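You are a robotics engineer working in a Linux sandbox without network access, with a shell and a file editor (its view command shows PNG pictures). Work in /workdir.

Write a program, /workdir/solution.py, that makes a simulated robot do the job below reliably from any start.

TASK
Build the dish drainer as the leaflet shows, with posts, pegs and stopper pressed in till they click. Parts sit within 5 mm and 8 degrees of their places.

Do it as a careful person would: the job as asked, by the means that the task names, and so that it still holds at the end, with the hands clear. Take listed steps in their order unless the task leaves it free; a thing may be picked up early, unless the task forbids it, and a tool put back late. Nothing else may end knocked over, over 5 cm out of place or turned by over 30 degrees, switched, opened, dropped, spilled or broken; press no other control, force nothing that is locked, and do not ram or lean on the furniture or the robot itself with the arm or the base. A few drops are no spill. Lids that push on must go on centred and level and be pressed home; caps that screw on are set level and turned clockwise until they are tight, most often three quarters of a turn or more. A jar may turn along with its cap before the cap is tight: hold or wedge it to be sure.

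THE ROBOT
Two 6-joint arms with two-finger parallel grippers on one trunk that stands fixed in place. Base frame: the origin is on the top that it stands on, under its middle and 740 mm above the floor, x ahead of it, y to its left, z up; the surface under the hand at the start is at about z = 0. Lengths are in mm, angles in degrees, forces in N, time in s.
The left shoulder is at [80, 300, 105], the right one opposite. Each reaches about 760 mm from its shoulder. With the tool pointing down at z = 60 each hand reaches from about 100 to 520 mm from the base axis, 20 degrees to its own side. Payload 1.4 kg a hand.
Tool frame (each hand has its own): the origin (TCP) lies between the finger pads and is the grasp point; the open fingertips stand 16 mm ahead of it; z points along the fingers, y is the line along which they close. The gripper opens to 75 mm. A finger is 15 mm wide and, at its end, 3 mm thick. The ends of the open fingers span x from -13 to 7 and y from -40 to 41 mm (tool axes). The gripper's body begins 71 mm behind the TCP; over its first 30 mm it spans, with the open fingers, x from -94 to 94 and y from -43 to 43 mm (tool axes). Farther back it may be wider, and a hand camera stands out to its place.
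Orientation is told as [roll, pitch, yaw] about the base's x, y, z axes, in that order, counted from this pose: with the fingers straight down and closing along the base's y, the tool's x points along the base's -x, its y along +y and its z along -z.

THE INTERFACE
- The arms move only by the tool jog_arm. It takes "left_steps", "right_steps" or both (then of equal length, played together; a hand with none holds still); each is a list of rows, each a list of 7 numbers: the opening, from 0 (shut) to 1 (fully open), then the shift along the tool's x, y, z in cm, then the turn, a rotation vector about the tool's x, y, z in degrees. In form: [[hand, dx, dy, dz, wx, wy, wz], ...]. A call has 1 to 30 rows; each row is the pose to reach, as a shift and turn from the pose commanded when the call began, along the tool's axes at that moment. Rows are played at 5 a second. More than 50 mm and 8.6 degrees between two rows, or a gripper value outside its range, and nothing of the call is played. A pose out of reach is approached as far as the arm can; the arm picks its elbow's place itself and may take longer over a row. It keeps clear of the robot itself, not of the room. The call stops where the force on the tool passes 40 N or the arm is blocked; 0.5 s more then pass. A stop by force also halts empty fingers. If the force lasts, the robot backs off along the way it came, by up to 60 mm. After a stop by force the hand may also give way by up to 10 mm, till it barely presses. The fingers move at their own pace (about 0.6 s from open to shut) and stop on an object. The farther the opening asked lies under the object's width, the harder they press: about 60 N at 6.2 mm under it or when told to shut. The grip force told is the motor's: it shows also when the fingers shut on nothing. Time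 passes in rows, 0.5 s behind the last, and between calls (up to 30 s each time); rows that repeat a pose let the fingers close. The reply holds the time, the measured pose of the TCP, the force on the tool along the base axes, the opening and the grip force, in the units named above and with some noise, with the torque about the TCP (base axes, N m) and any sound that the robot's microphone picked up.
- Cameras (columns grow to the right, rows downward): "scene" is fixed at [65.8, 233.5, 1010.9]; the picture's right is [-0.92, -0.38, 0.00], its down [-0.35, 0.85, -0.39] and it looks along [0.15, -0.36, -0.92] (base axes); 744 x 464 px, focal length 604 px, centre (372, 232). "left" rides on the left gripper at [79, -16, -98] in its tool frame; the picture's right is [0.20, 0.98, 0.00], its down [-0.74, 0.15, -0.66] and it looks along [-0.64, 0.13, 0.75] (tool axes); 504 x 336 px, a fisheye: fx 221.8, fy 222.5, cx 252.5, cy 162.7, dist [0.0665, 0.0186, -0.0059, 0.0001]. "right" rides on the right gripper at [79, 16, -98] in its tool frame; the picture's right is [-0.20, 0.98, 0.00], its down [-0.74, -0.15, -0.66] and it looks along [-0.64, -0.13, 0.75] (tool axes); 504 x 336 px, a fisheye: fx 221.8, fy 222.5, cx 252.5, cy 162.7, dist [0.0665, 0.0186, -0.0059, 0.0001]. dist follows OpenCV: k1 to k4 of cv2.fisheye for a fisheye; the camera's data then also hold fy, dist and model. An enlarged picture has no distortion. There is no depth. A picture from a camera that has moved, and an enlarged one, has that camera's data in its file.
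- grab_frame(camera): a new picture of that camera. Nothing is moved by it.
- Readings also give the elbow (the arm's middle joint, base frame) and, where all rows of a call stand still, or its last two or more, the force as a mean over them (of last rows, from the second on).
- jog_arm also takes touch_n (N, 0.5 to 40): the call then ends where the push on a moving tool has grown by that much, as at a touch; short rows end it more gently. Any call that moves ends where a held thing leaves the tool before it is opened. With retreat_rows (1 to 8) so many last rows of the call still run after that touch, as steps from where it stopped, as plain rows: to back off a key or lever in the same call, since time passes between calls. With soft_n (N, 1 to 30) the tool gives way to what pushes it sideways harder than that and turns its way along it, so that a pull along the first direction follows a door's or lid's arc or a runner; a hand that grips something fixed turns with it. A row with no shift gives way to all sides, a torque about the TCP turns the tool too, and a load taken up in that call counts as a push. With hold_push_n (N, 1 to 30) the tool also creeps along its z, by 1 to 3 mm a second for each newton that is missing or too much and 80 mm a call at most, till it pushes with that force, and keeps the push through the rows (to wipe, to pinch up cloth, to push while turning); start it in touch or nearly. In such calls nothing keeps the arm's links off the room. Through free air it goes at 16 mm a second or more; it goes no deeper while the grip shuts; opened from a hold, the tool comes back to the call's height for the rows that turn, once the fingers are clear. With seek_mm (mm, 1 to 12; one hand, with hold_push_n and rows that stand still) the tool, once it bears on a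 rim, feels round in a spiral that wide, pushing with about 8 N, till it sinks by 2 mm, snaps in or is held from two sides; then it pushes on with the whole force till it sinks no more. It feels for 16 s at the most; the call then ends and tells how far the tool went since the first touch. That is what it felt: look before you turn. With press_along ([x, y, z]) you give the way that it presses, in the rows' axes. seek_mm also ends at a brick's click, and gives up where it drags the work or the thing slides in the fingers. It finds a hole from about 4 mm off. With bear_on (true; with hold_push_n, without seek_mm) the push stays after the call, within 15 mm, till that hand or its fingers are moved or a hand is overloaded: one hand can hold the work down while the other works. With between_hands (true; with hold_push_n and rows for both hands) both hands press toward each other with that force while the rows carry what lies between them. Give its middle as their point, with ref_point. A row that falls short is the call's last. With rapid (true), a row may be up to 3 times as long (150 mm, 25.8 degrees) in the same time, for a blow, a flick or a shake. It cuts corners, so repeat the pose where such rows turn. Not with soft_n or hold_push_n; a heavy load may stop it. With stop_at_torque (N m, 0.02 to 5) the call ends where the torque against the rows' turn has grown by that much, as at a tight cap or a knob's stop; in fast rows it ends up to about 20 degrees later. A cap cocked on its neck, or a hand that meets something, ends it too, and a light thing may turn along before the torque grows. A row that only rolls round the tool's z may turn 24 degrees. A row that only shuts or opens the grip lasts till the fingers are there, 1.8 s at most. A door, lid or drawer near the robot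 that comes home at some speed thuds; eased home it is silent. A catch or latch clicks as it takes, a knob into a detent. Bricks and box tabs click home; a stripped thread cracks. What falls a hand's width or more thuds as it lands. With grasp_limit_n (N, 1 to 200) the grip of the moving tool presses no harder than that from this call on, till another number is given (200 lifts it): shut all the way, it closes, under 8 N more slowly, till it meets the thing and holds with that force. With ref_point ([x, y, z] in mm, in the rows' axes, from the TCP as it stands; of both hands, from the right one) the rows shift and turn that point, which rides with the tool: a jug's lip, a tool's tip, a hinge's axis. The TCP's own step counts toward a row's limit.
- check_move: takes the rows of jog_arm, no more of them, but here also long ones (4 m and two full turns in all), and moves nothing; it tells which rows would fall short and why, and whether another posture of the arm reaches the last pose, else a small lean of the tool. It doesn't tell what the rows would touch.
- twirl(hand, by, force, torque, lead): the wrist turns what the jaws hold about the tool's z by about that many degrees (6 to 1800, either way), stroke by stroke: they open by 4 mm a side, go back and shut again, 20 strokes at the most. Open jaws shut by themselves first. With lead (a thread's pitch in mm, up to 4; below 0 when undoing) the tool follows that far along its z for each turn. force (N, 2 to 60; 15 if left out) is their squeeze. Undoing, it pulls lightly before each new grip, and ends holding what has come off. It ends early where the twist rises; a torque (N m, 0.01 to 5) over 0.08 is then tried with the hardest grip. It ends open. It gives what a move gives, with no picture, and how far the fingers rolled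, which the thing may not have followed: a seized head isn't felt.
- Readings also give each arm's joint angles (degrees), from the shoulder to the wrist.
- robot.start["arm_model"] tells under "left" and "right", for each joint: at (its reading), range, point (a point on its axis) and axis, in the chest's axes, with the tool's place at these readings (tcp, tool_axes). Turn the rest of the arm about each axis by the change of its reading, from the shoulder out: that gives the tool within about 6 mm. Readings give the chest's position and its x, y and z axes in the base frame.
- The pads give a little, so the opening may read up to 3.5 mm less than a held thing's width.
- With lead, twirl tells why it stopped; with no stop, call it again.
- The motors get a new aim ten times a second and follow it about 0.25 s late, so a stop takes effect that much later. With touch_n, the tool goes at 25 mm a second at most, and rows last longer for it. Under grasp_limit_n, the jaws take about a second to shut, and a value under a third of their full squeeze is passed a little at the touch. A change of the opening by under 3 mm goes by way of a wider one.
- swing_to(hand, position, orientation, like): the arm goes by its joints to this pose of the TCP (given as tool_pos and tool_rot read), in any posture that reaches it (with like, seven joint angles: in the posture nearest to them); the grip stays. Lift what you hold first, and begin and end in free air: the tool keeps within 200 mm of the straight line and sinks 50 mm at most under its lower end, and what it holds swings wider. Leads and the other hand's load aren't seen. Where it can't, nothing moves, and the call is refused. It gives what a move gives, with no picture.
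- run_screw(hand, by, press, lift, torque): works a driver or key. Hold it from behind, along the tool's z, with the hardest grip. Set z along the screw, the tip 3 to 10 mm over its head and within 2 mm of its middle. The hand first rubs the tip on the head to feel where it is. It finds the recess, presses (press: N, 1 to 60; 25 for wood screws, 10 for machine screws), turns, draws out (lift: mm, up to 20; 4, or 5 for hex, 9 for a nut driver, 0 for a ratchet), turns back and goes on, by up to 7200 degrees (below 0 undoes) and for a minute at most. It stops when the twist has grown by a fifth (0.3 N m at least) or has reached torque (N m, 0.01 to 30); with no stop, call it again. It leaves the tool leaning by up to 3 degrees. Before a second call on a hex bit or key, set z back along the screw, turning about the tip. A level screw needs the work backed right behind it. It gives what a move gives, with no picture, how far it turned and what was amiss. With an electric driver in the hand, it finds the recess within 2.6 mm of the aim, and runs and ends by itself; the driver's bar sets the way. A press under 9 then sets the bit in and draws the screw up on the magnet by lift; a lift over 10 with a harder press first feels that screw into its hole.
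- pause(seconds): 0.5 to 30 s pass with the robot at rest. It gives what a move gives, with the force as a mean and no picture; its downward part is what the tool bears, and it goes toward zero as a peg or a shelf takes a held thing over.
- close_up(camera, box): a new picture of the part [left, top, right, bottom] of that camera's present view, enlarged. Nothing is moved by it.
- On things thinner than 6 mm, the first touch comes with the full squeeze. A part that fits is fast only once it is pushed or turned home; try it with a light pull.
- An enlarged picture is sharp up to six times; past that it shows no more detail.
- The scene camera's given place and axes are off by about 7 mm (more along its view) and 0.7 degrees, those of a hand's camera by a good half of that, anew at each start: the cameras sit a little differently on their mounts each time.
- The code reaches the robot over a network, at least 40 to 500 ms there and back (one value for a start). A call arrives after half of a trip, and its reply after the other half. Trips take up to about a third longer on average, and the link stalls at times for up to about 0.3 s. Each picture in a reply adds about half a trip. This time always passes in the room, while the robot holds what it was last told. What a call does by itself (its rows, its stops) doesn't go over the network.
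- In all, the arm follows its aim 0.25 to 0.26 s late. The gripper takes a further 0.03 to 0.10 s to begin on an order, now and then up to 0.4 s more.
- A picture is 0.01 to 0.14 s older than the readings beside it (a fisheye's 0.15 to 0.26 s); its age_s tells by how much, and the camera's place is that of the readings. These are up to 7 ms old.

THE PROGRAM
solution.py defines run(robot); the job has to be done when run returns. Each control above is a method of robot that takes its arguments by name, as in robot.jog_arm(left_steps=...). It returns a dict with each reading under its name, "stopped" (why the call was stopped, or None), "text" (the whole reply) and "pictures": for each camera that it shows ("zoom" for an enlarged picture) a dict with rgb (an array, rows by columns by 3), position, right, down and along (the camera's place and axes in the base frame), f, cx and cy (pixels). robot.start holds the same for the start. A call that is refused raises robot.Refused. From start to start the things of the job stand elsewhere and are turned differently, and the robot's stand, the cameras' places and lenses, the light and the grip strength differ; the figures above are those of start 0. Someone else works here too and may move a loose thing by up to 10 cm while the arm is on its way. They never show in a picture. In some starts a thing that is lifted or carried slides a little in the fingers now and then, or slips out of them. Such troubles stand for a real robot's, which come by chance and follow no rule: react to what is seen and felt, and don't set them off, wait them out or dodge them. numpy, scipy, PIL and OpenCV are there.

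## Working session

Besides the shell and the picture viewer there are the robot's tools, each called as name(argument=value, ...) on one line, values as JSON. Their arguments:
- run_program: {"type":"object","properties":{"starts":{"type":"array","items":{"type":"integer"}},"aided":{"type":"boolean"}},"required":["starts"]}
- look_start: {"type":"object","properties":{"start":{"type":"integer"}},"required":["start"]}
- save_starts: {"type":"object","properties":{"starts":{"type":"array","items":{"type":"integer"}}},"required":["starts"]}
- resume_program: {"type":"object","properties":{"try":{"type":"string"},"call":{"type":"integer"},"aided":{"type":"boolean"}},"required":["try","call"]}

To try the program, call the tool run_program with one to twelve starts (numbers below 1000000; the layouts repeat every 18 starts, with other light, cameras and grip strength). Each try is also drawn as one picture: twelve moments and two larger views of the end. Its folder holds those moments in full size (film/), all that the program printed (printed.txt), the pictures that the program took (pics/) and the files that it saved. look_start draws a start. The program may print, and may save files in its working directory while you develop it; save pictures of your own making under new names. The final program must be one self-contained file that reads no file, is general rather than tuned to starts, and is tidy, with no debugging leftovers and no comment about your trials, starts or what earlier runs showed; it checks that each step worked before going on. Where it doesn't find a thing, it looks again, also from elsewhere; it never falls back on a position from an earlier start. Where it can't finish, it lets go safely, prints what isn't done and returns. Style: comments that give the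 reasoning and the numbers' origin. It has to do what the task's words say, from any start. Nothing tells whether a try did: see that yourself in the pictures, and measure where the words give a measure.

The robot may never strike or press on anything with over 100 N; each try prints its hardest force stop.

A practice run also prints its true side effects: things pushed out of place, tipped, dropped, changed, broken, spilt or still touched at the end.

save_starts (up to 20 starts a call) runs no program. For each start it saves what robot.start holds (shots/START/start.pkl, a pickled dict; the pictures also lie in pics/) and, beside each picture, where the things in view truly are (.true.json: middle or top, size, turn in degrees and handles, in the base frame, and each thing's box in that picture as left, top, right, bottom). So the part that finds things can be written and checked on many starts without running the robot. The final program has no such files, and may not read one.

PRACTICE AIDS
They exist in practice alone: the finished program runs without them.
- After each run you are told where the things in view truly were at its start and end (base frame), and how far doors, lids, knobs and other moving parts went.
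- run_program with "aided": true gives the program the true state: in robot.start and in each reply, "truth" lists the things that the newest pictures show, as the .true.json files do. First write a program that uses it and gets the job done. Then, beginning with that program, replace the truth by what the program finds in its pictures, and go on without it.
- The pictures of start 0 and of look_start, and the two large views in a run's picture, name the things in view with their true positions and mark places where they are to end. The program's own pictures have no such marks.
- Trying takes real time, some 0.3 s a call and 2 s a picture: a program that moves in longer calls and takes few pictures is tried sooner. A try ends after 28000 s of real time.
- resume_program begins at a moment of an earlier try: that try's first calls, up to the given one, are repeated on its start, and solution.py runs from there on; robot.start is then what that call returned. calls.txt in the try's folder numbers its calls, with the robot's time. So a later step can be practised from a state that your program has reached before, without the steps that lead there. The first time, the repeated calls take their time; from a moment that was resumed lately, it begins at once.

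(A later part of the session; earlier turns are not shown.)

```bash
cd /workdir; cat src/i_job.py tmp/harness.py tmp/pre.py tmp/m3.py tmp/t4.py tmp/ed.py tmp/sheet.py
```

```text
# ---------------------------------------------------------------- the job

class Job:
    def __init__(self, robot):
        self.robot, self.world = robot, World(robot.start)
        self.hands = {name: Hand(robot, self.world, name) for name in BASES}

    # ---- looking

    def look(self, camera):
        pic = self.robot.grab_frame(camera=camera)['pictures'][camera]
        arm = self.world.arms.get(camera)
        if arm:  # the arm may have crept on since its last reading
            arm.absorb(View.placed(pic) @ inv(arm.camera.local))
        shot = Shot(self.world, camera, pic)
        keep(self, shot, pic)  # dbg
        return shot

    def zoom(self, shot, points, least=70):
        """A close-up round these points of a picture just taken."""
        uv = shot.pixels(points)
        half = np.maximum(np.ptp(uv, axis=0) / 2 + 8, least / 2)
        middle = (uv.max(0) + uv.min(0)) / 2
        box = np.clip(np.r_[middle - half, middle + half], 0, [shot.view.w, shot.view.h] * 2)
        pic = self.robot.close_up(camera=shot.name, box=[int(v) for v in box])['pictures']['zoom']
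        close = Shot(self.world, shot.name, pic, shot)
        keep(self, close, pic)  # dbg
        return close

    def observe(self, shot, thing, least=0.5, wider=None, along=()):
        """Corrects the belief by the thing's edges; `wider` is how far it may have strayed meanwhile."""
        world = self.world
        fit = world.match(shot, thing, along=along)
        if wider is not None and fit.share < 0.8:
            other = world.match(shot, thing, wider, along)
            if other.share > max(fit.share + 0.12, least) and other.count > fit.count:
                thing.loosen(wider)
                fit = other
        before = inv(shot.pose()) @ thing.pose()  # dbg
        good = fit.share > least and fit.count >= 12
        if good:
            world.accept(shot, thing, fit)
        log('  see', shot.name, thing.kind, round(fit.share, 2), fit.count, twist(before, fit.T) * [1, 1, 1, 57, 57, 57], thing.pose()[:3, 3], good)  # dbg
        return fit if good else None

    def in_sight(self, shot, thing):
        return shot.shows(apply(thing.pose(), np.vstack(thing.shape.pieces))).mean()

    def take_stock(self, shot):
        """Corrects the known things by this picture, and looks for the others in it."""
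        world = self.world
        for thing in world.loose():
            if thing.known and thing is not world.leaflet and self.in_sight(shot, thing) > 0.4:
                self.observe(shot, thing, along=world.standing_in(thing))
        find_jars(world, shot)
        failed = set()
        for thing in world.loose():
            # The leaflet is found by the tray, and its pictures could pass for the smaller parts.
            needs = {'leaflet': world.tray, 'stopper': world.leaflet, 'short rail': world.leaflet}.get(thing.kind)
            if not thing.known and (needs is None or needs.known) and thing.kind not in failed:
                if not search(world, shot, thing):
                    failed.add(thing.kind)
        show(self, shot)  # dbg

    def missing(self):
        return [t.kind for t in self.world.loose() if not t.known]

    def other(self, hand):
        return next(h for h in self.hands.values() if h is not hand)

    def go(self, hand, q):
        """Travels to a posture, with the other arm out of the way."""
        arm, other = hand.arm, self.other(hand)
        way = np.linspace(arm.true_angles(), q, 5)
        if arm_gap(other.arm, other.arm.true_angles()[None], arm, way)[0] < 70:
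            other.travel(parking(self.world, other.arm, None, arm, way), rest=0)
        hand.travel(q)

    def view(self, point, seed=0, distance=380.0):
        """A picture of that point from whichever free hand gets the better view; None if neither gets there."""
        options = [(vantage(self.world, hand.arm, point, seed, distance), hand)
                   for hand in self.hands.values() if hand.arm.held is None]
        for _, q, hand in sorted([(*found, hand) for found, hand in options if found], key=lambda option: option[0]):
            try:
                self.go(hand, q)
                return self.look(hand.name)
            except Trouble as why:
                log(' view failed', why)  # dbg
        return None

    def look_round(self, scene, near=None):
        """Takes stock in a scene picture, then looks from above where least was seen till nothing is missing."""
        world = self.world
        x, y = GRID[..., 0], GRID[..., 1]
        doubt = np.ones(x.shape) if near is None else 0.02 + np.exp(-((GRID - near[:2]) ** 2).sum(-1) / 150 ** 2)
        shot = scene
        for turn in range(14):
            if shot:
                self.take_stock(shot)
                close = 1.0 if shot is scene else np.linalg.norm(GRID - shot.pose()[:2, 3], axis=-1) < 330
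                doubt *= 1 - 0.9 * close * from_above(shot, unexplained(world, shot), 10)
            if not self.missing():
                return
            left = min([jar[1] for jar in world.jars] + [380])
            free = (x > -40) & (x < 560) & (y > (world.wall or -700) + 10) & (y < left)
            cells = np.c_[GRID[free], np.full(free.sum(), 10.0), np.zeros(free.sum())]
            solids = FEET['left'] + FEET['right'] + MAST + [s for t in world.known() for s in placed(t.kind, t.pose())]
            free[free] = solid_gaps(cells, solids) > 5
            blurred = cv2.GaussianBlur(doubt * free, (0, 0), 40 / CELL)
            at = np.r_[GRID[np.unravel_index((blurred * free).argmax(), x.shape)], 10]
            hinted = max((t for t in world.loose() if not t.known), key=lambda t: t.hint[0])
            if hinted.hint[1] is not None and turn % 3 != 2:
                at, hinted.hint = hinted.hint[1], (0.0, None)
            log(' look at', at, self.missing())  # dbg
            doubt *= 1 - 0.6 * (np.linalg.norm(GRID - at[:2], axis=-1) < 70)
            shot = self.view(at, turn)
        raise Trouble('not found: ' + ', '.join(self.missing()))

    def survey(self):
        world = self.world
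        for name in BASES:
            world.calibrate(Shot(world, name, self.robot.start['pictures'][name]))
        scene = Shot(world, 'scene', self.robot.start['pictures']['scene'])
        find_wall(world, scene)
        for hand in self.hands.values():  # up and back, before anything is known of what stands round the hands
            arm = hand.arm
            hand.line(raised(arm.pose(), 25), pose(arm.base) @ tool_pose((280, 0, 220), 0, 22), step=25, rest=0)
            hand.anchor()
        for headings in ((40, 70), (-10, -50)):  # the arms step aside, twice, for the scene camera
            for hand, heading in zip(self.hands.values(), headings):
                hand.travel(parking(world, hand.arm, heading), rest=0)
            scene = self.look('scene').fill_from(scene)
            find_wall(world, scene)
        self.look_round(scene)
        # The right hand does most of the work: its errors are learnt on the tray before it goes down.
        shot = self.view(world.tray.pose()[:3, 3] - [30, 0, 0])
        if shot:
            self.take_stock(shot)

    # ---- handling one part

    def sight(self, hand, part):
        """Measures a part that stands in front of the hand, and what it stands in."""
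        shot = self.look(hand.name)
        if isinstance(part.parent, Thing):
            part.parent.loosen(NUDGED)
            self.observe(shot, part.parent, 0.45, STRAYED, self.world.standing_in(part.parent))
        else:
            part.loosen(NUDGED)
        fit = self.observe(shot, part, 0.45, None if isinstance(part.parent, Thing) else STRAYED)
        show(self, shot)  # dbg
        if fit is None:
            raise Trouble('the %s is not where it was' % part.kind)

    def take(self, plan):
        part, grasp, arm = plan.part, plan.grasp, plan.arm
        hand, back = self.hands[arm.name], grasp.back_off(part.kind)

        def at(short=0.0):
            return part.pose() @ plan.spin @ grasp.G @ pose((0, 0, -short))

        hand.grip = grasp.opening
        self.go(hand, angles(arm.base, at(back)))
        for _ in range(3):
            self.sight(hand, part)
            log(' pre', twist(arm.pose(), at(back)) * [1, 1, 1, 57, 57, 57])  # dbg
            shift, turn = gap(arm.pose(), at(back))
            if shift < 5 and turn < 2.5:
                break
            hand.line(at(back))
        hand.line(at(back - 6), at())
        for _ in range(2):
            off = twist(arm.pose(), at())
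            log(' at', off * [1, 1, 1, 57, 57, 57], hand.reading('ft_force'))  # dbg
            if np.abs(off[:3] / [2.0, 1.2, 1.8]).max() < 1:
                break
            hand.line(at())
        lift = lift_of(part)
        hand.fingers(0.0)
        log(' shut', hand.reading('grip_width'), hand.reading('grasp_force'), twist(arm.pose(), at()) * [1, 1, 1, 57, 57, 57])  # dbg
        held = inv(arm.pose()) @ part.pose() @ plan.spin
        held[1, 3] = inv(grasp.G)[1, 3]  # the fingers centre what they grip
        part.put(arm, held, spread((1.2, 0.5, 1.2), (1.2, 2.5, 1.2), inv(held)))
        arm.held, hand.grasp = part, grasp
        hand.line(raised(arm.pose(), lift), rest=0)

    def set_in(self, hand, parent, seat):
        arm, part = hand.arm, hand.arm.held
        kind, depth = part.kind, DEPTH[part.kind]
        early = EARLY.get(kind, 0.0)
        grasp = Grasp(inv(part.relative()), hand.grasp.width, 0.0)
        grasp.opening = hand.grasp.opening
        costs, turns = rate(self.world, arm, part, raised(parent.pose() @ seat, early), [grasp], depth + 12)
        log(' put cost', costs)  # dbg
        seat = seat @ turns[0]

        def at(height):
            return raised(parent.pose() @ seat, height) @ inv(part.relative())

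        def misses():
            """For each of the part's feet or holes: where it is, seen from its seat."""
            return apply(inv(parent.pose() @ seat) @ part.pose(), TIPS[kind]) - TIPS[kind]

        self.go(hand, angles(arm.base, at(depth + 14)))
        part.loosen(spread((0.5, 0.3, 0.5), (0.3, 1.0, 0.3), grasp.G))
        parent.loosen(NUDGED)
        for turn in range(5):
            shot = self.look(hand.name)
            self.observe(shot, part, 0.45, spread((4, 1, 4), (2, 8, 2), grasp.G))
            self.observe(shot, parent, 0.4, STRAYED)
            show(self, shot)  # dbg
            log(' tips', misses().tolist().__class__ and np.round(misses(), 1).tolist())  # dbg
            if turn and np.linalg.norm(misses()[:, :2], axis=1).max() < 1.1:
                break
            hand.line(*([at(depth + 12)] if turn else []), at(depth + 4), step=5)
        if early:
            hand.line(at(early), step=5)
        else:
            hand.line(at(depth - 3), step=4, rest=0)
            click = hand.push(20 if kind in PLUGGED else 6, seek_mm=3)
        log(' in', np.round(misses(), 1).tolist(), hand.reading('ft_force'))  # dbg
        shot = self.look(hand.name); show(self, shot)  # dbg
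        hand.fingers(grasp.opening)
        part.put(parent, seat, IN_HOLE)
        arm.held = None
        hand.anchor()
        hand.line(arm.pose() @ pose((0, 0, -grasp.back_off(kind))))
        shot = self.look(hand.name)
        parent.loosen(NUDGED)
        self.observe(shot, parent, 0.4, STRAYED)
        self.observe(shot, part, 0.4, spread(4, 4))
        show(self, shot)  # dbg
        log(' seated', twist(seat, part.relative()) * [1, 1, 1, 57, 57, 57])  # dbg

    def mount(self, kind, seat):
        world = self.world
        parts = [p for p in world.all(kind) if p.parent is not world.tray]
        if parts[0].parent is not None:  # the nearest of a row hides none of the others' room
            parts = parts[:1]
        plans = [plan_transfer(world, p, raised(world.tray.pose() @ seat, EARLY.get(kind, 0.0))) for p in parts]
        plan = min(filter(None, plans), key=lambda p: p.cost, default=None)
        if plan is None:
            raise Trouble('no way to take the ' + kind)
        log('PLAN', kind, plan.arm.name, round(plan.cost, 1), plan.grasp.G[:3, 3], plan.grasp.G[:3, 2], plan.part.pose()[:3, 3])  # dbg
        self.take(plan)
        self.set_in(self.hands[plan.arm.name], world.tray, seat)


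NUDGED = spread((1.5, 1.5, 0.1), (0.05, 0.05, 0.5))
STRAYED = spread((7, 7, 2), (0.5, 0.5, 4))
EARLY = {'long rail': 1.0, 'short rail': 4.5}
TIPS = {kind: np.zeros((1, 3)) for kind in PLUGGED}
TIPS.update({'hoop': np.array([[0, LEG, 0], [0, -LEG, 0]]), 'cup': np.array([[20, 24, 0], [-20, -24, 0]]),
             'long rail': np.array([[143, 0, 0], [-143, 0, 0]]), 'short rail': np.array([[83, 0, 0], [-83, 0, 0]])})


# ---- development harness (not in the final program)
import pickle, sys, types, os, time, io
np.set_printoptions(precision=2, suppress=True, linewidth=220)
_mod = types.ModuleType('sol'); sys.modules['sol'] = _mod
for _k, _v in list(globals().items()):
    if isinstance(_v, type) and _v.__module__ == __name__: _v.__module__ = 'sol'; setattr(_mod, _k, _v)
LOG = []; N = dict(calls=0, shots=0, t0=time.time(), f=None)
def log(*a):
    if N['f'] is None: N['f'] = open('log.txt', 'w')
    print('[%d %.0f]' % (N['calls'], time.time() - N['t0']), *a, file=N['f'], flush=True)
class P(pickle.Pickler):
    def persistent_id(self, o):
        if isinstance(o, Spy): return 'robot'
        if isinstance(o, Shape):
            for k, v in SHAPES.items():
                if v is o: return k
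class U(pickle.Unpickler):
    robot = None
    def persistent_load(self, k): return U.robot if k == 'robot' else SHAPES[k]
def dump(o, path):
    with open(path, 'wb') as f: P(f).dump(o)
def undump(path): return U(open(path, 'rb')).load()
class Spy:
    def __init__(s, robot): s.r = robot; s.start = robot.start; s.Refused = robot.Refused; s.rec = []
    def __getattr__(s, k):
        f = getattr(s.r, k)
        def g(**a):
            N['calls'] += 1; t = time.time(); r = f(**a)
            s.rec.append((N['calls'], k, a, {x: y for x, y in r.items() if x != 'pictures'}, time.time() - t))
            if k == 'jog_arm' and (len(a) > 1 or r['stopped']): log('  text', {x: y for x, y in a.items() if 'steps' not in x}, '|', brief(r['text']))
            return r
        return g
def brief(text):
    return ' / '.join(l for l in text.split('\n') if not l.startswith(('left_', 'right_', 'chest', 't:', 'left joints', 'right joints')))[:600]
def keep(job, shot, pic):
    N['shots'] += 1; shot.no = N['calls']; os.makedirs('st', exist_ok=True)
    if KEEP: dump((job.world, shot.name, pic, shot.view.gain, shot.aim), 'st/shot%04d.pkl' % N['calls'])
def show(job, shot):
    if KEEP: cv2.imwrite('st/fit%04d.jpg' % shot.no, draw(job.world, shot, 2)[..., ::-1])
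def mark(job, name):
    os.makedirs('st', exist_ok=True); log('MARK', name); dump(job, 'st/job%04d.pkl' % N['calls'])
def overlay(view,body,T,others=(),blocked=None,s=2,img=None,col=None):
    X,tan,kind=edge_points(view,body,T,others,blocked)
    if img is None: img=cv2.resize(view.rgb,None,fx=s,fy=s,interpolation=cv2.INTER_CUBIC)
    if len(X)==0: return img
    uv,n=edge_pixels(view,T,X,tan); off,p=find_edges(view,uv,n,kind,2)
    for a,o,pp in zip(uv,off,p):
        c=col or ((0,255,0) if abs(o)<0.9 and pp>0.03 else (255,0,0))
        cv2.circle(img,tuple(np.round(((a+0.5)*s-0.5)*16).astype(int)),12,c,-1,cv2.LINE_AA,4)
    return img
def draw(world,shot,s=1):
    im=cv2.resize(np.ascontiguousarray(shot.view.rgb),None,fx=s,fy=s,interpolation=cv2.INTER_CUBIC); back=inv(shot.pose())
    for t in world.known():
        T=back@t.pose()
        if T[2,3]>10: overlay(shot.view,Body(t.shape),T,world.hiding(shot,T,extent(t.shape),[t]),shot.blocked,s,im)
    for j in world.jars:
        cv2.polylines(im,[(shot.pixels(ring(28,j[2],at=j[:2]))*s).astype(np.int32)],True,(255,255,0))
    if world.wall: cv2.polylines(im,[(shot.pixels(np.linspace([-100,world.wall,0],[650,world.wall,0],20))*s).astype(np.int32)],False,(255,255,0))
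    return im
KEEP = True
def run(robot):
    spy = Spy(robot); U.robot = spy
    try: main(spy)
    except Exception:
        import traceback; log(traceback.format_exc()); print(traceback.format_exc()[-600:])
    finally: pickle.dump(spy.rec, open('rec.pkl', 'wb'))
import glob
exec(''.join(open(f).read() for f in sorted(glob.glob('/workdir/src/*.py')))+open('/workdir/tmp/dev.py').read())
def truth(i):
    seen={}
    for c in ['scene','left','right']:
        for t in json.load(open(f'/workdir/shots/{i}/pics/000_{c}.true.json'))['things']: seen[(t['name'],tuple(t['centre']))]=t
    return list(seen.values())
def start(i): return pickle.load(open(f'/workdir/shots/{i}/start.pkl','rb'))
import types
_mod = types.ModuleType('sol'); sys.modules['sol'] = _mod
for _k, _v in list(globals().items()):
    if isinstance(_v, type) and _v.__module__ == __name__: _v.__module__ = 'sol'; setattr(_mod, _k, _v)
class U(pickle.Unpickler):
    def persistent_load(self, k): return None if k == 'robot' else SHAPES[k]
def undump(path): return U(open(path, 'rb')).load()
def shot_of(run,no):
    d=glob.glob('/workdir/runs/%s*'%run)[0]
    w,name,pic,gain,aim=undump(d+'/st/shot%04d.pkl'%no)
    s=Shot(w,name,pic); 
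    if np.abs(aim-np.eye(4)).max()>1e-9:
        fake=types.SimpleNamespace(view=types.SimpleNamespace(gain=gain,given=s.view.given@inv(aim))); s=Shot(w,name,pic,fake)
    s.no=no
    return w,s
def keep(*a): pass
def show(*a): pass
def mark(*a): pass
def brief(t): return t
def main(robot):
    job=Job(robot); job.survey(); mark(job,'surveyed')
    for t in job.world.loose(): log(t.kind,t.pose()[:3,3],yaw_of(t.pose()))
    for k,(kind,seat) in enumerate(SEATS):
        job.mount(kind,seat); mark(job,'done %d %s'%(k,kind))
exec(open('/workdir/tmp/pre.py').read())
import time
L=pickle.load(open('tmp/layouts.pkl','rb'))
def world_of(i):
    w=World(start(i)); l=L[i]
    for t,T in zip(w.things,l['things']):
        if T is not None: t.put(None,T,spread(1,.2))
    st=w.all('stopper')[0]
    if not st.known: st.put(None,flat(*{12:(430,235),16:(150,-265),1:(200,100),2:(150,-60),5:(100,-230),6:(150,-200)}[i]),spread(1,.2))
    w.wall=l['wall']; x0=268 if i in(3,4,5,17) else 322; w.jars=[np.array([x0+86*k,w.wall+790,105]) for k in range(3)]
    return w
SEATS=[('stopper',flat(51,0,z=7))]+[('hoop',flat(x,0,z=5)) for x in TRAY_SLOTS[::-1]]+[('post',flat(*c,z=7)) for c in TRAY_CORNERS]+[('peg',flat(51,y,z=7)) for y in (48,-48)]+[('cup',flat(*c,z=4)) for c in TRAY_POCKETS]+[('long rail',flat(0,y,z=61)) for y in (83,-83)]+[('short rail',flat(x,0,90,75)) for x in (143,-143)]
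if __name__=='__main__':
  for i in map(int,sys.argv[1:]) if sys.argv[1:] else range(18):
    w=world_of(i); out=[]; t0=time.time()
    for kind,S in SEATS:
        left=[p for p in w.all(kind) if p.parent is not w.tray]
        if kind in('hoop','post','peg'): left=left[:1]
        plans=[(plan_transfer(w,p,p.pose(),w.tray.pose()@S,(LIFTS.get(kind,24),LIFTS.get(kind,45))),p) for p in left]
        ok=[x for x in plans if x[0]]
        if ok:
            pl,p=min(ok,key=lambda x:x[0].cost); lean=math.degrees(math.acos(min(1,-pl.grasp.G[2,2])))
            out.append('%s%s%.0f/%.0f'%(kind[:2],pl.arm.name[0].upper(),lean,pl.cost))
        else: p=left[0]; out.append(kind[:2]+'-----')
        p.put(w.tray,S,IN_HOLE)
    print(i,' '.join(out),round(time.time()-t0),flush=True)
def sub(f,a,b,n=1):
    f='/workdir/src/'+f if '/' not in f else f
    s=open(f).read(); assert a in s,(f,a); open(f,'w').write(s.replace(a,b) if n==0 else s.replace(a,b,n))
def between(f,a,b,new):
    """replace from the start of a up to (not including) b"""
    f='/workdir/src/'+f if '/' not in f else f
    s=open(f).read(); i=s.index(a); j=len(s) if b is None else s.index(b,i+1); open(f,'w').write(s[:i]+new+s[j:])
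import cv2,glob,numpy as np,sys
# sheet.py RUN [cols] [first] [last] [width]
run=glob.glob('/workdir/runs/%s*'%sys.argv[1])[0]; a=[int(v) for v in sys.argv[2:]]+[3,0,99999,660][len(sys.argv)-2:]
fs=[f for f in sorted(glob.glob(run+'/st/fit*.jpg')) if a[1]<=int(f[-8:-4])<=a[2]]
W=a[3];H=W*2//3;ims=[]
for f in fs:
    i=cv2.imread(f); s=min(W/i.shape[1],H/i.shape[0]); i=cv2.resize(i,None,fx=s,fy=s,interpolation=cv2.INTER_AREA)
    o=np.zeros((H,W,3),np.uint8); o[:i.shape[0],:i.shape[1]]=i[:H,:W]; cv2.putText(o,f[-8:-4],(4,18),0,0.6,(0,255,255),2); ims.append(o)
while len(ims)%a[0]: ims.append(ims[0]*0)
cv2.imwrite('/workdir/tmp/a.png',np.vstack([np.hstack(ims[i:i+a[0]]) for i in range(0,len(ims),a[0])]))
print(len(fs))
```

View /workdir/start0/pics/000_scene.png

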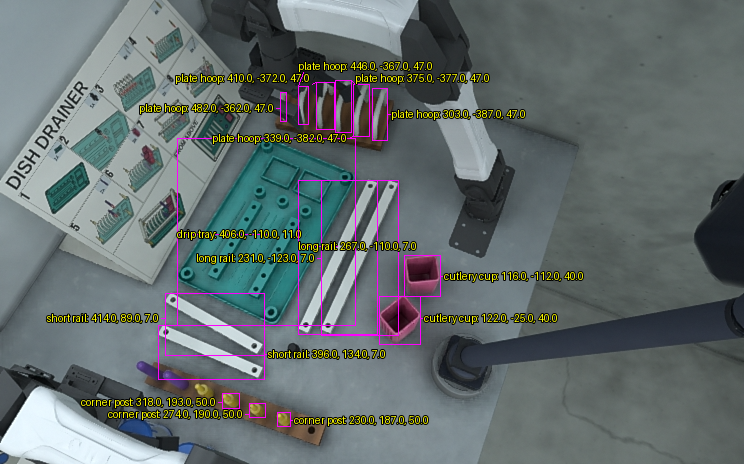

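```bash
cd /workdir; ls tmp runs; cat tmp/dev.py | head -60; cat tmp/t3.py 2>/dev/null
```

```text
runs:
002_start0
003_start8
004_start0
005_start8
006_start5
007_start5
008_start0
008_start5
009_start5
010_start3
010_start5
010_start9
011_start9
012_start3
013_start9
014_start9

tmp:
D5.pkl
P.pkl
P2.pkl
S1.py
a.png
all0.png
all1.png
an1.py
an10.py
an11.py
an2.py
an3.py
an4.py
an5.py
an6.py
an7.py
an8.py
an9.py
b.png
cams.pkl
dev.py
ed.py
exp1.py
exp2.py
harness.py
kin0.py
layouts.pkl
leaf.png
m1.py
m2.py
m3.py
m4.py
pre.py
res5.pkl
res5b.pkl
res5c.pkl
s1.py
s10.py
s2.py
s3.py
s4.py
s5.py
s6.py
s7.py
s8.py
s9.py
sheet.py
src_v1
t1.py
t2.py
t3.py
t4.py
v.py
import pickle,os,sys,glob,json
np.set_printoptions(precision=2,suppress=True,linewidth=200)
def overlay(view,body,T,others=(),blocked=None,s=2,img=None,col=None):
    X,tan,kind=edge_points(view,body,T,others,blocked)
    if img is None: img=cv2.resize(view.rgb,None,fx=s,fy=s,interpolation=cv2.INTER_CUBIC)
    if len(X)==0: return img
    uv,n=edge_pixels(view,T,X,tan); off,p=find_edges(view,uv,n,kind,2)
    for a,o,pp in zip(uv,off,p):
        c=col or ((0,255,0) if abs(o)<0.9 and pp>0.03 else (255,0,0))
        cv2.circle(img,tuple(np.round(((a+0.5)*s-0.5)*16).astype(int)),12,c,-1,cv2.LINE_AA,4)
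    return img
def sheet(ims,cols,path='tmp/a.png'):
    h=max(i.shape[0] for i in ims);w=max(i.shape[1] for i in ims);rows=-(-len(ims)//cols)
    o=np.zeros((h*rows,w*cols,3),np.uint8)
    for k,i in enumerate(ims): o[k//cols*h:k//cols*h+i.shape[0],k%cols*w:k%cols*w+i.shape[1]]=i
    cv2.imwrite(path,o[...,::-1])
from scipy.spatial import cKDTree
def fit_params(build,P,free,obs,iters=(6,5,4,3,2,2,2),stiff=0.05,verbose=True):
    """obs: list of dict(view,T,blocked,others?,cov?)"""
    P00=dict(P);P=dict(P)
    for reach in iters:
        cache={}
        H=np.eye(len(free))*stiff; g=np.array([P00[k]-P[k] for k in free],float)*stiff; keep=[]; hits=[]
        for o in obs:
            key=o.get('key')
            if key not in cache:
                a=() if key is None else (key,)
                cache[key]=build(P,*a),[build({**P,k:P[k]+0.2},*a) for k in free]
            B,Bs=cache[key]
            v=o['view'];T=o['T']; px=max(v.f[0]/450,1.0) if v.dist is None else 1.0
            X,tan,kind=edge_points(v,B,T,o.get('others',()),o.get('blocked'),most=3000)
            if len(X)<10: continue
            uv,n=edge_pixels(v,T,X,tan); off,pw=find_edges(v,uv,n,kind,reach*px)
            J=np.einsum('ni,nij->nj',n,pixel_rates(v,T,X))
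            def dist(Bk):
                X2,t2,k2=edge_points(v,Bk,T,(),None,spacing=0.8,most=10**6)
                u2,n2=edge_pixels(v,T,X2,t2)
                d,i=cKDTree(np.c_[u2,n2*4]).query(np.c_[uv,n*4])
                return ((u2[i]-uv)*n2[i]).sum(1),d
            d0,_=dist(B); D=[dist(Bk) for Bk in Bs]
            K=np.stack([(d-d0)/0.2 for d,_ in D],1); bad=np.max([e for _,e in D],0)>2.5*px+0.5
            w=soft(pw,0.015,0.07)/(1+(off/(0.4*reach*px))**2)**2/px**2*~bad*o.get('w',1)
            c=o.get('cov',spread(30,10)); hold=np.linalg.inv(c+1e-12*np.eye(6)); back=twist(T,o.get('prior',T))
            A=np.linalg.inv(J.T@(J*w[:,None])+hold); Bm=J.T@(K*w[:,None]); b=J.T@(w*off)+hold@back
            H+=K.T@(K*w[:,None])-Bm.T@A@Bm; g+=K.T@(w*off)-Bm.T@A@b; keep.append((o,A,Bm,b))
            hits.append([(np.abs(off)<0.9*px).mean(),np.sqrt((w*off**2).sum()/w.sum())/px])
        dp=np.linalg.solve(H,g)
        for o,A,Bm,b in keep: o['T']=nudged(o['T'],A@(b-Bm@dp))
        for k,d in zip(free,dp): P[k]+=d
        if verbose: print(reach,np.mean(hits,0),np.abs(dp).max())
    sd=np.sqrt(np.diag(np.linalg.inv(H)))
    print(' '.join('%s=%.2f(%.2f)'%(k,P[k],s) for k,s in zip(free,sd)))
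    return P
def log(*a): print(*a)
def draw(world,shot,s=1):
    im=cv2.resize(np.ascontiguousarray(shot.view.rgb),None,fx=s,fy=s,interpolation=cv2.INTER_CUBIC); back=inv(shot.pose())
    for t in world.known():
        T=back@t.pose()
        if T[2,3]>10: overlay(shot.view,Body(t.shape),T,world.hiding(shot,T,extent(t.shape),[t]),shot.blocked,s,im)
    for j in world.jars:
# layouts.pkl: what the scene picture gives for stopper, jars, wall, leaflet + truth for the rest
exec(open('/workdir/tmp/pre.py').read())
log=lambda *a:None
cams=pickle.load(open('tmp/cams.pkl','rb')); L={}
for i in range(18):
    s=start(i); w=World(s); T=truth(i); d={}
    for t in T: d.setdefault(t['name'],[]).append(t)
    P=lambda t:flat(t['centre'][0],t['centre'][1],t['yaw'])
    C=cams[i] if not isinstance(cams[i],tuple) else cams[i][0]
    w.scene.put(None,np.array(C),spread(1,0.1))
    tight=spread(1,0.2)
    w.tray.put(None,P(d['drip tray'][0]),tight)
    for k,n in (('cup','cutlery cup'),('long rail','long rail'),('short rail','short rail')):
        for th,t in zip(w.all(k),d[n]): th.put(None,P(t),tight)
    if i==5: w.all('cup')[1].put(None,flat(109,-419,40),tight)
    h=d['plate hoop'][-1]; w.rack.put(None,P(h)@flat(-90,0),tight)
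    p=d['corner post']; a=np.array(p[0]['centre'][:2]); b=np.array(p[-1]['centre'][:2]); yaw=np.degrees(np.arctan2(*(b-a)[::-1]))
    w.holder.put(None,flat(*a,yaw)@flat(88,0),tight)
    sh=Shot(w,'scene',s['pictures']['scene'])
    search(w,sh,w.leaflet); find_jars(w,sh); find_jars(w,Shot(w,'left',s['pictures']['left'])); find_wall(w,sh); st=w.all('stopper')[0]; search(w,sh,st)
    L[i]=dict(things=[t.pose() if t.known else None for t in w.things[:11]],jars=w.jars,wall=w.wall)
    print(i,'stopper',st.pose()[:2,3] if st.known else None,'leaflet',w.leaflet.known and w.leaflet.pose()[:2,3],'holder',w.holder.pose()[:2,3],'jars',np.round(w.jars)[:,:2].tolist() if w.jars else [],w.wall)
pickle.dump(L,open('tmp/layouts.pkl','wb'))
```

```bash
cd /workdir; cat tmp/m4.py; tail -50 runs/014_start9/log.txt | cut -c1-250; ls runs/011_start9 runs/011_start9/st | head -80
```

```text
KEEP=False
def main(robot):
    job=Job(robot); hand=job.hands['right']; arm=hand.arm; rng=np.random.default_rng(0)
    T0=tool_pose((400,-260,140),0,20); hand.line(T0,step=20); hand.anchor(); T0=arm.read
    band=np.radians([0.12, 0.2, 0.25, 0.4, 0.38, 0.55])
    def go(qs,rest):
        hand.play([links(arm.base,q)[6] for q in qs]+[links(arm.base,qs[-1])[6]]*rest)
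    out=[]
    for rep in range(7):
        for mode in 'ABCDE':
            T=pose(np.r_[rng.uniform(-2,2,2),0])@T0; goal=angles(arm.base,T)
            up=angles(arm.base,raised(T,10)); d=goal-up; way=np.sign(d)
            if mode in 'CDE':
                side=np.radians([0.5,0,0,0,0.9,1.2]); up=up-side; d=goal-up; way=np.sign(d)
            else:
                way[[0,4,5]]=np.sign(goal-arm.q)[[0,4,5]]
            lag=way*band
            if mode in 'AC': s=[1,1,0.5,0]; rest=5
            if mode in 'BD': s=[1,1,0.6,0.35,0.18,0.08,0.03,0]; rest=3
            if mode=='E': s=[1,1,0.85,0.7,0.56,0.43,0.31,0.2,0.12,0.06,0.02,0]; rest=3
            go([goal-d*k+lag*(k<1) for k in s],rest)
            e=arm.q-goal; tip=(links(arm.base,arm.q)[6]@[0,0,60,1]-T@[0,0,60,1])[:3]
            go([goal+lag+(angles(arm.base,raised(T,-k))-goal) for k in (1.5,3,4)],3)
            e2=arm.q-angles(arm.base,raised(T,-4)); tip2=(links(arm.base,arm.q)[6]@[0,0,60,1]-raised(T,-4)@[0,0,60,1])[:3]
            log(mode,way,np.degrees(e),tip,'|',np.degrees(e2),tip2); out.append((mode,np.degrees(e),tip,tip2))
    for mode in 'ABCDE':
        E=np.array([np.r_[o[1],o[2],o[3],o[3]-o[2]] for o in out if o[0]==mode]); print(mode,'mean',E.mean(0),'\n   sd',E.std(0))
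[6 11] B [-1. -1.  1. -1. -1. -1.] [-0.07 -0.06  0.2   0.16 -0.02  0.04] [-1.76 -0.5  -0.91] | [ 0.01 -0.12  0.3  -0.07  0.03  0.1 ] [-1.06 -0.1  -0.84]
[8 15] C [ 1. -1.  1. -1.  1.  1.] [ 0.02 -0.05  0.04  0.1  -0.11 -0.26] [-0.75  0.26 -0.04] | [-0.06 -0.15  0.13  0.2  -0.14 -0.33] [-1.65 -0.24 -0.07]
[10 20] D [ 1. -1.  1. -1.  1.  1.] [0.21 0.02 0.02 0.27 0.07 0.02] [-1.62  0.85 -0.51] | [ 0.14 -0.04 -0.01  0.26  0.05 -0.05] [-1.32  0.45  0.03]
[12 25] E [ 1. -1.  1. -1.  1.  1.] [ 0.07 -0.18  0.11  0.07 -0.04 -0.12] [-0.87  0.43  0.4 ] | [ 0.06 -0.18  0.21  0.07 -0.06 -0.13] [-1.37  0.33 -0.14]
[14 29] A [-1. -1.  1. -1. -1. -1.] [ 0.03 -0.2   0.23 -0.01  0.11  0.03] [-0.96 -0.32 -0.  ] | [ 0.04 -0.23  0.23  0.01  0.11  0.03] [-1.06 -0.32  0.1 ]
[16 34] B [-1. -1.  1. -1. -1. -1.] [-0.18  0.1  -0.1   0.17 -0.25 -0.07] [-0.43 -0.26 -0.27] | [-0.24  0.03  0.06  0.19 -0.24 -0.02] [-1.22 -0.7  -0.71]
[18 38] C [ 1. -1.  1. -1.  1.  1.] [ 0.01 -0.02 -0.04  0.15 -0.11  0.01] [-0.62  0.4   0.16] | [ 0.03  0.02  0.16 -0.07  0.1   0.04] [-0.42 -0.21 -0.94]
[20 43] D [ 1. -1.  1. -1.  1.  1.] [ 0.09  0.05 -0.06  0.12  0.12  0.09] [-0.35  0.13 -0.14] | [0.13 0.02 0.13 0.07 0.12 0.13] [-1.05  0.33 -0.87]
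[22 48] E [ 1. -1.  1. -1.  1.  1.] [-0.08 -0.32  0.38  0.04 -0.01  0.02] [-1.9  -0.73 -0.24] | [-0.18 -0.26  0.35 -0.2  -0.08  0.02] [-0.5  -0.86 -0.16]
[24 52] A [-1. -1.  1. -1.  1. -1.] [-0.29 -0.   -0.19  0.39  0.01 -0.17] [-0.91 -2.14  0.63] | [-0.25 -0.01 -0.    0.21 -0.01 -0.22] [-0.91 -1.8  -0.17]
[26 57] B [ 1. -1.  1. -1.  1.  1.] [-0.07 -0.03 -0.2   0.42 -0.11 -0.24] [-1.18 -0.32  0.83] | [ 0.05 -0.02 -0.17  0.38 -0.07 -0.13] [-1.18  0.38  0.63]
[28 61] C [ 1. -1.  1. -1.  1.  1.] [-0.   -0.35  0.55 -0.21 -0.07 -0.19] [-1.56 -0.06 -0.7 ] | [ 0.   -0.24  0.24 -0.1  -0.06 -0.19] [-0.56  0.04  0.24]
[30 65] D [ 1. -1.  1. -1.  1.  1.] [ 0.13 -0.28  0.22  0.08  0.14  0.12] [-1.39  0.17  0.4 ] | [ 0.11 -0.23  0.08  0.17  0.14  0.1 ] [-1.19  0.07  0.8 ]
[32 71] E [ 1. -1.  1. -1.  1.  1.] [ 0.16 -0.09  0.06  0.14  0.08  0.25] [-1.04  0.76  0.06] | [ 0.06 -0.08  0.03  0.26  0.06  0.25] [-1.44  0.13  0.03]
[34 74] A [-1. -1.  1. -1. -1. -1.] [ 0.01 -0.03 -0.27  0.41 -0.    0.3 ] [-0.75  0.24  1.26] | [ 0.03 -0.06 -0.15  0.4  -0.04  0.22] [-1.35  0.38  0.73]
[36 79] B [ 1. -1.  1. -1.  1.  1.] [0.07 0.06 0.1  0.25 0.01 0.17] [-1.83  0.28 -1.14] | [ 0.02  0.12 -0.13  0.41 -0.01  0.13] [-1.53  0.08 -0.44]
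[38 83] C [ 1. -1.  1. -1.  1.  1.] [ 0.05 -0.12 -0.29  0.51 -0.06 -0.13] [-1.2   0.33  1.76] | [ 0.06 -0.12 -0.11  0.54 -0.05 -0.02] [-2.2   0.29  0.79]
[40 88] D [ 1. -1.  1. -1.  1.  1.] [-0.01 -0.13 -0.03  0.25 -0.11 -0.01] [-1.14  0.25  0.66] | [-0.09 -0.12 -0.15  0.36 -0.11  0.01] [-1.04 -0.29  1.16]
[42 93] E [ 1. -1.  1. -1.  1.  1.] [-0.05 -0.15  0.25  0.09 -0.14 -0.33] [-1.63 -0.22 -0.57] | [ 0.13 -0.02 -0.22  0.43 -0.08 -0.15] [-1.23  0.88  0.83]
[44 97] A [-1. -1.  1. -1.  1.  1.] [-0.2   0.09 -0.13  0.32 -0.13  0.01] [-0.98 -0.85 -0.21] | [-0.19  0.01 -0.04  0.33  0.    0.12] [-1.38 -1.29 -0.21]
[46 102] B [ 1. -1.  1. -1.  1. -1.] [ 0.06 -0.14  0.21  0.12 -0.04 -0.03] [-1.67  0.28 -0.47] | [-0.04 -0.08 -0.04  0.21 -0.06 -0.13] [-0.88 -0.22  0.46]
[48 106] C [ 1. -1.  1. -1.  1.  1.] [ 0.15 -0.37  0.55 -0.07  0.1   0.05] [-2.26  0.27 -0.74] | [ 0.08 -0.27  0.34 -0.07 -0.01 -0.02] [-1.27  0.37 -0.2 ]
[50 111] D [ 1. -1.  1. -1.  1.  1.] [ 0.17 -0.1   0.19  0.12  0.1   0.08] [-1.61  0.54 -0.57] | [ 0.18 -0.17  0.31 -0.02  0.11  0.08] [-1.41  0.54 -0.64]
[52 116] E [ 1. -1.  1. -1.  1.  1.] [ 0.03 -0.07 -0.14  0.41  0.02  0.13] [-1.43  0.03  0.73] | [-0.02 -0.11  0.21  0.2  -0.01  0.09] [-2.03 -0.27 -0.71]
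[54 119] A [-1. -1.  1. -1. -1. -1.] [-0.23 -0.22  0.07  0.05  0.04  0.07] [-0.35 -1.57  0.84] | [ 0.34 -0.63  1.04 -0.4   0.05  0.14] [-3.05  1.71 -1.5 ]
[56 123] Traceback (most recent call last):
  File "solution.py", line 1894, in run
    try: main(spy)
         ~~~~^^^^^
  File "solution.py", line 1920, in main
    go([goal+lag+(angles(arm.base,raised(T,-k))-goal) for k in (1.5,3,4)],3)
    ~~^^^^^^^^^^^^^^^^^^^^^^^^^^^^^^^^^^^^^^^^^^^^^^^^^^^^^^^^^^^^^^^^^^^^^^
  File "solution.py", line 1904, in go
    hand.play([links(arm.base,q)[6] for q in qs]+[links(arm.base,qs[-1])[6]]*rest)
    ~~~~~~~~~^^^^^^^^^^^^^^^^^^^^^^^^^^^^^^^^^^^^^^^^^^^^^^^^^^^^^^^^^^^^^^^^^^^^^
  File "solution.py", line 1480, in play
    reply = self.call('jog_arm', **{self.name + '_steps': np.array(rows).tolist()}, **options)
  File "solution.py", line 1468, in call
    self.reply = getattr(self.robot, control)(**args)
                 ~~~~~~~~~~~~~~~~~~~~~~~~~~~~^^^^^^^^
  File "solution.py", line 1859, in g
    N['calls'] += 1; t = time.time(); r = f(**a)
                                          ~^^^^^
           ~~~~~~~~~~~~^^
Refused: row 1 steps farther than a row can; nothing moved

runs/011_start9:
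calls.txt
film
film.png
log.txt
pics
printed.txt
rec.pkl
solution.py
st

runs/011_start9/st:
fit0010.jpg
fit0012.jpg
fit0015.jpg
fit0017.jpg
fit0019.jpg
fit0024.jpg
fit0026.jpg
fit0029.jpg
fit0033.jpg
fit0035.jpg
fit0041.jpg
fit0043.jpg
fit0045.jpg
fit0048.jpg
fit0052.jpg
fit0054.jpg
fit0060.jpg
fit0062.jpg
fit0064.jpg
fit0067.jpg
fit0071.jpg
fit0074.jpg
fit0080.jpg
fit0082.jpg
fit0084.jpg
fit0086.jpg
fit0089.jpg
fit0093.jpg
fit0095.jpg
fit0101.jpg
fit0103.jpg
fit0106.jpg
fit0110.jpg
fit0112.jpg
fit0119.jpg
fit0121.jpg
fit0123.jpg
fit0125.jpg
fit0127.jpg
fit0131.jpg
fit0135.jpg
fit0137.jpg
fit0139.jpg
fit0147.jpg
fit0149.jpg
fit0151.jpg
fit0154.jpg
fit0158.jpg
fit0161.jpg
job0012.pkl
job0033.pkl
job0052.pkl
job0071.pkl
job0093.pkl
job0110.pkl
job0135.pkl
job0158.pkl
shot0007.pkl
shot0010.pkl
shot0012.pkl
shot0015.pkl
shot0017.pkl
shot0019.pkl
shot0024.pkl
shot0026.pkl
shot0029.pkl
shot0033.pkl
shot0035.pkl
```

```bash
cd /workdir; grep -v "  lag\|  route\|  try" runs/011_start9/log.txt | cut -c1-420 | sed -n 20,110p
```

```text
[15 49]   see right stopper 0.75 24 [-7.74  6.28  2.15  0.21 -0.   -4.69] [94.16  0.35  1.87] True
[15 49]  pre [-6.18  8.37 -1.29  0.58 -0.5   4.79]
[17 52]   see right stopper 0.67 26 [-0.8  -0.41  0.74  0.11 -0.09 -3.13] [93.56  0.05  2.28] True
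[17 52]  pre [ 1.34  0.89 -0.51  0.39 -0.18  2.98]
[19 56]   see right stopper 0.73 27 [ 0.78 -0.4   0.44  0.12 -0.02 -0.16] [94.45 -0.45  2.52] True
[19 56]  pre [ 1.14 -0.38 -0.68  0.04 -0.13 -0.19]
[20 58]  at [-0.71  1.11 -0.02  0.   -0.14  0.03] [-1.1, -0.8, 0.6]
[21 59]  shut 13.9 56.8 [-0.75  1.08 -0.01  0.01 -0.14  0.07]
[22 61]  put cost [3.46]
[24 70]   see right stopper 0.85 17 [-0.67  0.69 -1.15  0.81 -0.89  0.02] [ 412.66 -266.88   35.15] True
[24 71]   see right tray 0.87 785 [-0.43 -1.13 -3.48  0.22  0.74 -0.21] [ 406.26 -218.16   -0.09] True
[24 71]  tips [[0.8, 0.8, 32.3]]
[26 76]   see right stopper 0.6 12 [-0.26  0.04  0.17 -0.03 -0.01 -0.  ] [ 408.11 -269.49   24.94] True
[26 76]   see right tray 0.84 752 [ 0.4  -0.13  0.02  0.01 -0.04 -0.08] [ 406.27 -218.31   -0.09] True
[26 76]  tips [[-0.1, -0.0, 18.0]]
[28 82]   text {'hold_push_n': 20, 'press_along': [0.17357327986830393, -0.024288800798516853, 0.9845213917080223], 'seek_mm': 3} | the right tool went since the first touch: [-0.2, 0.2, -0.8] / heard: snap / stopped in row 8 (right hand): it sank and bears again, or is held from two sides; the commanded pose is now the measured one
[28 82]   STOP stopped in row 8 (right hand): it sank and bears again, or is held from two sides; the commanded pose is now the measured one
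[28 82]  in [[-1.5, 0.1, 2.0]] [-0.5, 0.0, 4.3]
[33 91]   see right tray 0.89 777 [-0.59  1.15  0.81  0.18  0.03  0.16] [ 407.07 -218.03   -0.06] True
[33 91]   see right stopper 0.7 23 [-0.05  0.25  0.04  0.09  0.03  0.04] [ 409.24 -268.76    6.94] True
[33 92]  seated [-0.04  0.22  0.03  0.08  0.03  0.04]
[33 92] MARK done 0 stopper
[33 92] PLAN hoop right 0.6 [ 0.  0. 77.] [ 0.    0.34 -0.94] [ 270.59 -503.04    5.03]
[35 99]   see right rack 0.57 437 [-3.51 -0.23  0.68 -0.33  0.33 -0.12] [ 356.96 -486.05    0.07] True
[35 99]   see right hoop 0.88 97 [-0.22 -0.33  0.26 -1.03  0.23 -0.15] [ 268.13 -501.53    5.44] True
[35 99]  pre [ 2.14 -1.78 -2.27  0.4  -1.47 -0.03]
[36 102]  at [-0.88 -0.81  0.42  0.33  0.05  0.16] [-0.6, 0.5, 0.7]
[37 105]  shut 8.9 56.5 [-0.16 -0.44  0.08  0.33 -0.07  0.16]
[38 108]  put cost [0.01]
[41 122]   see right hoop 0.31 31 [ 1.51  0.67  0.27  0.3  -1.01  0.14] [ 407.36 -233.62   35.24] False
[41 122]   see right tray 0.83 642 [ 1.98 -0.06 -0.76 -0.13  0.03 -0.28] [ 406.94 -217.67   -0.19] True
[41 122]  tips [[-1.6, 0.5, 31.4], [-1.3, 0.5, 30.8]]
[43 128]   see right hoop 0.24 24 [ 1.03 -0.7   0.22 -0.67 -0.68  0.27] [ 405.82 -234.76   24.2 ] False
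[43 128]   see right tray 0.81 662 [-1.52 -0.54  0.03 -0.01  0.06  0.2 ] [ 406.55 -216.86   -0.18] True
[43 128]  tips [[1.6, -1.3, 19.1], [1.3, -1.3, 19.7]]
[45 134]   see right hoop 0.23 23 [ 0.82 -1.09  0.07 -0.78 -0.53  0.3 ] [ 406.86 -233.02   25.37] False
[45 134]   see right tray 0.8 654 [-0.9  -0.26 -0.26 -0.04 -0.    0.13] [ 406.55 -216.68   -0.19] True
[45 134]  tips [[-0.1, -0.1, 20.7], [-0.1, -0.1, 20.9]]
[47 162]   text {'hold_push_n': 6, 'press_along': [0.3566061167132143, -0.04206417541025698, 0.9333073891779157], 'seek_mm': 3} | the right tool went since the first touch: [0.2, -0.5, -0.7]
[47 162]  in [[0.1, 1.3, 1.6], [0.2, 1.3, -0.9]] [3.0, 0.5, 9.1]
[52 171]   see right tray 0.79 626 [-0.76  0.84  0.4   0.03  0.    0.16] [ 406.95 -216.03   -0.16] True
[52 171]   see right hoop 0.34 34 [ 0.15  0.44  0.32 -1.92  0.22  0.44] [ 407.68 -233.03    4.79] False
[52 172]  seated [0. 0. 0. 0. 0. 0.]
[52 172] MARK done 1 hoop
[52 172] PLAN hoop right 1.7 [ 0.  0. 77.] [ 0.    0.34 -0.94] [ 303.59 -495.38    5.22]
[54 179]   see right rack 0.61 433 [-0.97 -1.98  0.42 -0.31  0.02  0.01] [ 356.11 -487.52    0.13] True
[54 179]   see right hoop 0.86 89 [-0.64 -0.36  0.04  1.77  0.44  0.05] [ 302.4  -497.13    5.3 ] True
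[54 179]  pre [-3.86  1.2   2.28  0.4   1.5  -0.56]
[55 182]  at [ 0.36  0.17 -0.92 -0.    0.02 -0.01] [0.1, 0.4, 1.1]
[56 184]  shut 8.8 57.5 [ 0.45 -0.06 -1.18 -0.01  0.02 -0.01]
[57 186]  put cost [1.08]
[60 196]   see right hoop 0.33 35 [-1.04 -0.36 -0.37  0.29  0.79  0.14] [ 406.09 -206.17   33.16] False
[60 197]   see right tray 0.84 616 [ 0.62  0.26 -0.62 -0.08  0.01 -0.  ] [ 407.44 -216.51   -0.27] True
[60 197]  tips [[-0.8, -0.7, 29.0], [-0.4, -0.7, 28.8]]
[62 202]   see right hoop 0.29 31 [-0.89 -0.38 -0.25  0.14  0.71  0.07] [ 406.13 -206.17   25.85] False
[62 203]   see right tray 0.8 597 [ 0.31 -0.14  0.06 -0.    0.01 -0.14] [ 407.41 -216.69   -0.26] True
[62 203]  tips [[-0.7, -0.8, 20.9], [-0.8, -0.8, 21.2]]
[64 208]   see right hoop 0.3 32 [-0.97 -0.36 -0.25  0.16  0.73  0.18] [ 406.83 -206.41   24.27] False
[64 208]   see right tray 0.79 593 [-0.12 -0.02  0.05  0.02 -0.02  0.07] [ 407.37 -216.61   -0.26] True
[64 208]  tips [[-0.2, -0.1, 19.4], [-0.4, -0.1, 19.5]]
[66 235]   text {'hold_push_n': 6, 'press_along': [0.35333610573247587, -0.051004968849535835, 0.9341049670920116], 'seek_mm': 3} | the right tool went since the first touch: [0.8, -0.7, -1.6]
[66 235]  in [[-0.9, 5.6, 2.5], [-0.4, 5.9, -4.5]] [5.6, 1.5, 8.7]
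[71 245]   see right tray 0.79 632 [-0.8  -0.51  0.08 -0.    0.04  0.05] [ 406.82 -216.     -0.25] True
[71 245]   see right hoop 0.34 29 [ 0.28  0.29  0.25 -0.83  4.36 -0.31] [ 406.37 -206.03    4.78] False
[71 245]  seated [0. 0. 0. 0. 0. 0.]
[71 245] MARK done 2 hoop
[71 246] PLAN hoop right 1.4 [ 0.  0. 77.] [ 0.    0.17 -0.98] [ 338.42 -490.49    5.2 ]
[74 255]   see right rack 0.65 416 [ 1.29 -0.05  0.77 -0.17 -0.08  0.12] [ 357.   -487.18    0.26] True
[74 255]   see right hoop 0.85 85 [-0.34 -0.57  0.03 -0.19  0.29  0.09] [ 339.05 -490.81    5.33] True
[74 255]  pre [ 0.22  2.76 -0.56  0.12  0.03 -0.4 ]
[75 259]  at [ 0.01  0.03 -0.01  0.18 -0.27  0.  ] [0.3, 0.4, 1.7]
[76 261]  shut 8.9 57.0 [ 0.12 -0.17 -0.27  0.1  -0.3   0.  ]
[77 264]  put cost [1.03]
[80 278]   see right hoop 0.48 40 [ 0.04  1.    0.04  0.76  0.06 -0.1 ] [ 406.78 -179.45   35.42] True
[80 279]   see right tray 0.8 579 [ 1.68  0.74 -0.38  0.03  0.02 -0.17] [ 407.4  -217.33   -0.43] True
[80 279]  tips [[-1.3, 0.5, 31.5], [-1.4, 0.5, 30.4]]
[82 284]   see right hoop 0.49 42 [ 0.02  0.07  0.11  0.03 -0.01  0.04] [ 405.93 -181.14   24.49] True
[82 284]   see right tray 0.82 615 [-1.08  0.07  0.01  0.05  0.06  0.13] [ 407.27 -216.7    -0.43] True
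[82 284]  tips [[1.8, 0.0, 19.9], [1.5, 0.0, 19.6]]
[84 289]   see right hoop 0.56 47 [ 0.07  0.    0.03  0.   -0.03 -0.03] [ 402.74 -180.67   23.37] True
[84 289]   see right tray 0.8 599 [-0.88 -0.12  0.23  0.04  0.04  0.09] [ 407.19 -216.47   -0.42] True
[84 289]  tips [[1.2, -2.9, 17.9], [1.7, -2.8, 18.9]]
[86 295]   see right hoop 0.48 40 [-0.01  0.09  0.04  0.03 -0.01  0.04] [ 406.51 -178.68   26.14] True
[86 295]   see right tray 0.8 599 [-0.4   0.23  0.32  0.07 -0.03  0.07] [ 407.24 -216.43   -0.42] True
[86 296]  tips [[-0.6, 0.8, 21.4], [-0.5, 0.8, 20.9]]
[88 324]   text {'hold_push_n': 6, 'press_along': [0.1595297299885201, -0.04691245945580791, 0.9860778298587014], 'seek_mm': 3} | the right tool went since the first touch: [0.2, 0.0, -0.7]
[88 324]  in [[1.0, 0.8, 0.3], [0.7, 0.8, 0.1]] [0.1, 1.1, 10.6]
[93 333]   see right tray 0.79 564 [-0.4   0.17  0.36  0.05 -0.01  0.05] [ 407.26 -216.08   -0.4 ] True
[93 333]   see right hoop 0.45 45 [ 0.14  0.53  0.29 -1.17  2.17 -0.43] [ 406.14 -179.24    4.98] True
[93 334]  seated [ 0.12  0.47  0.21 -1.18  2.16 -0.43]
[93 334] MARK done 3 hoop
```

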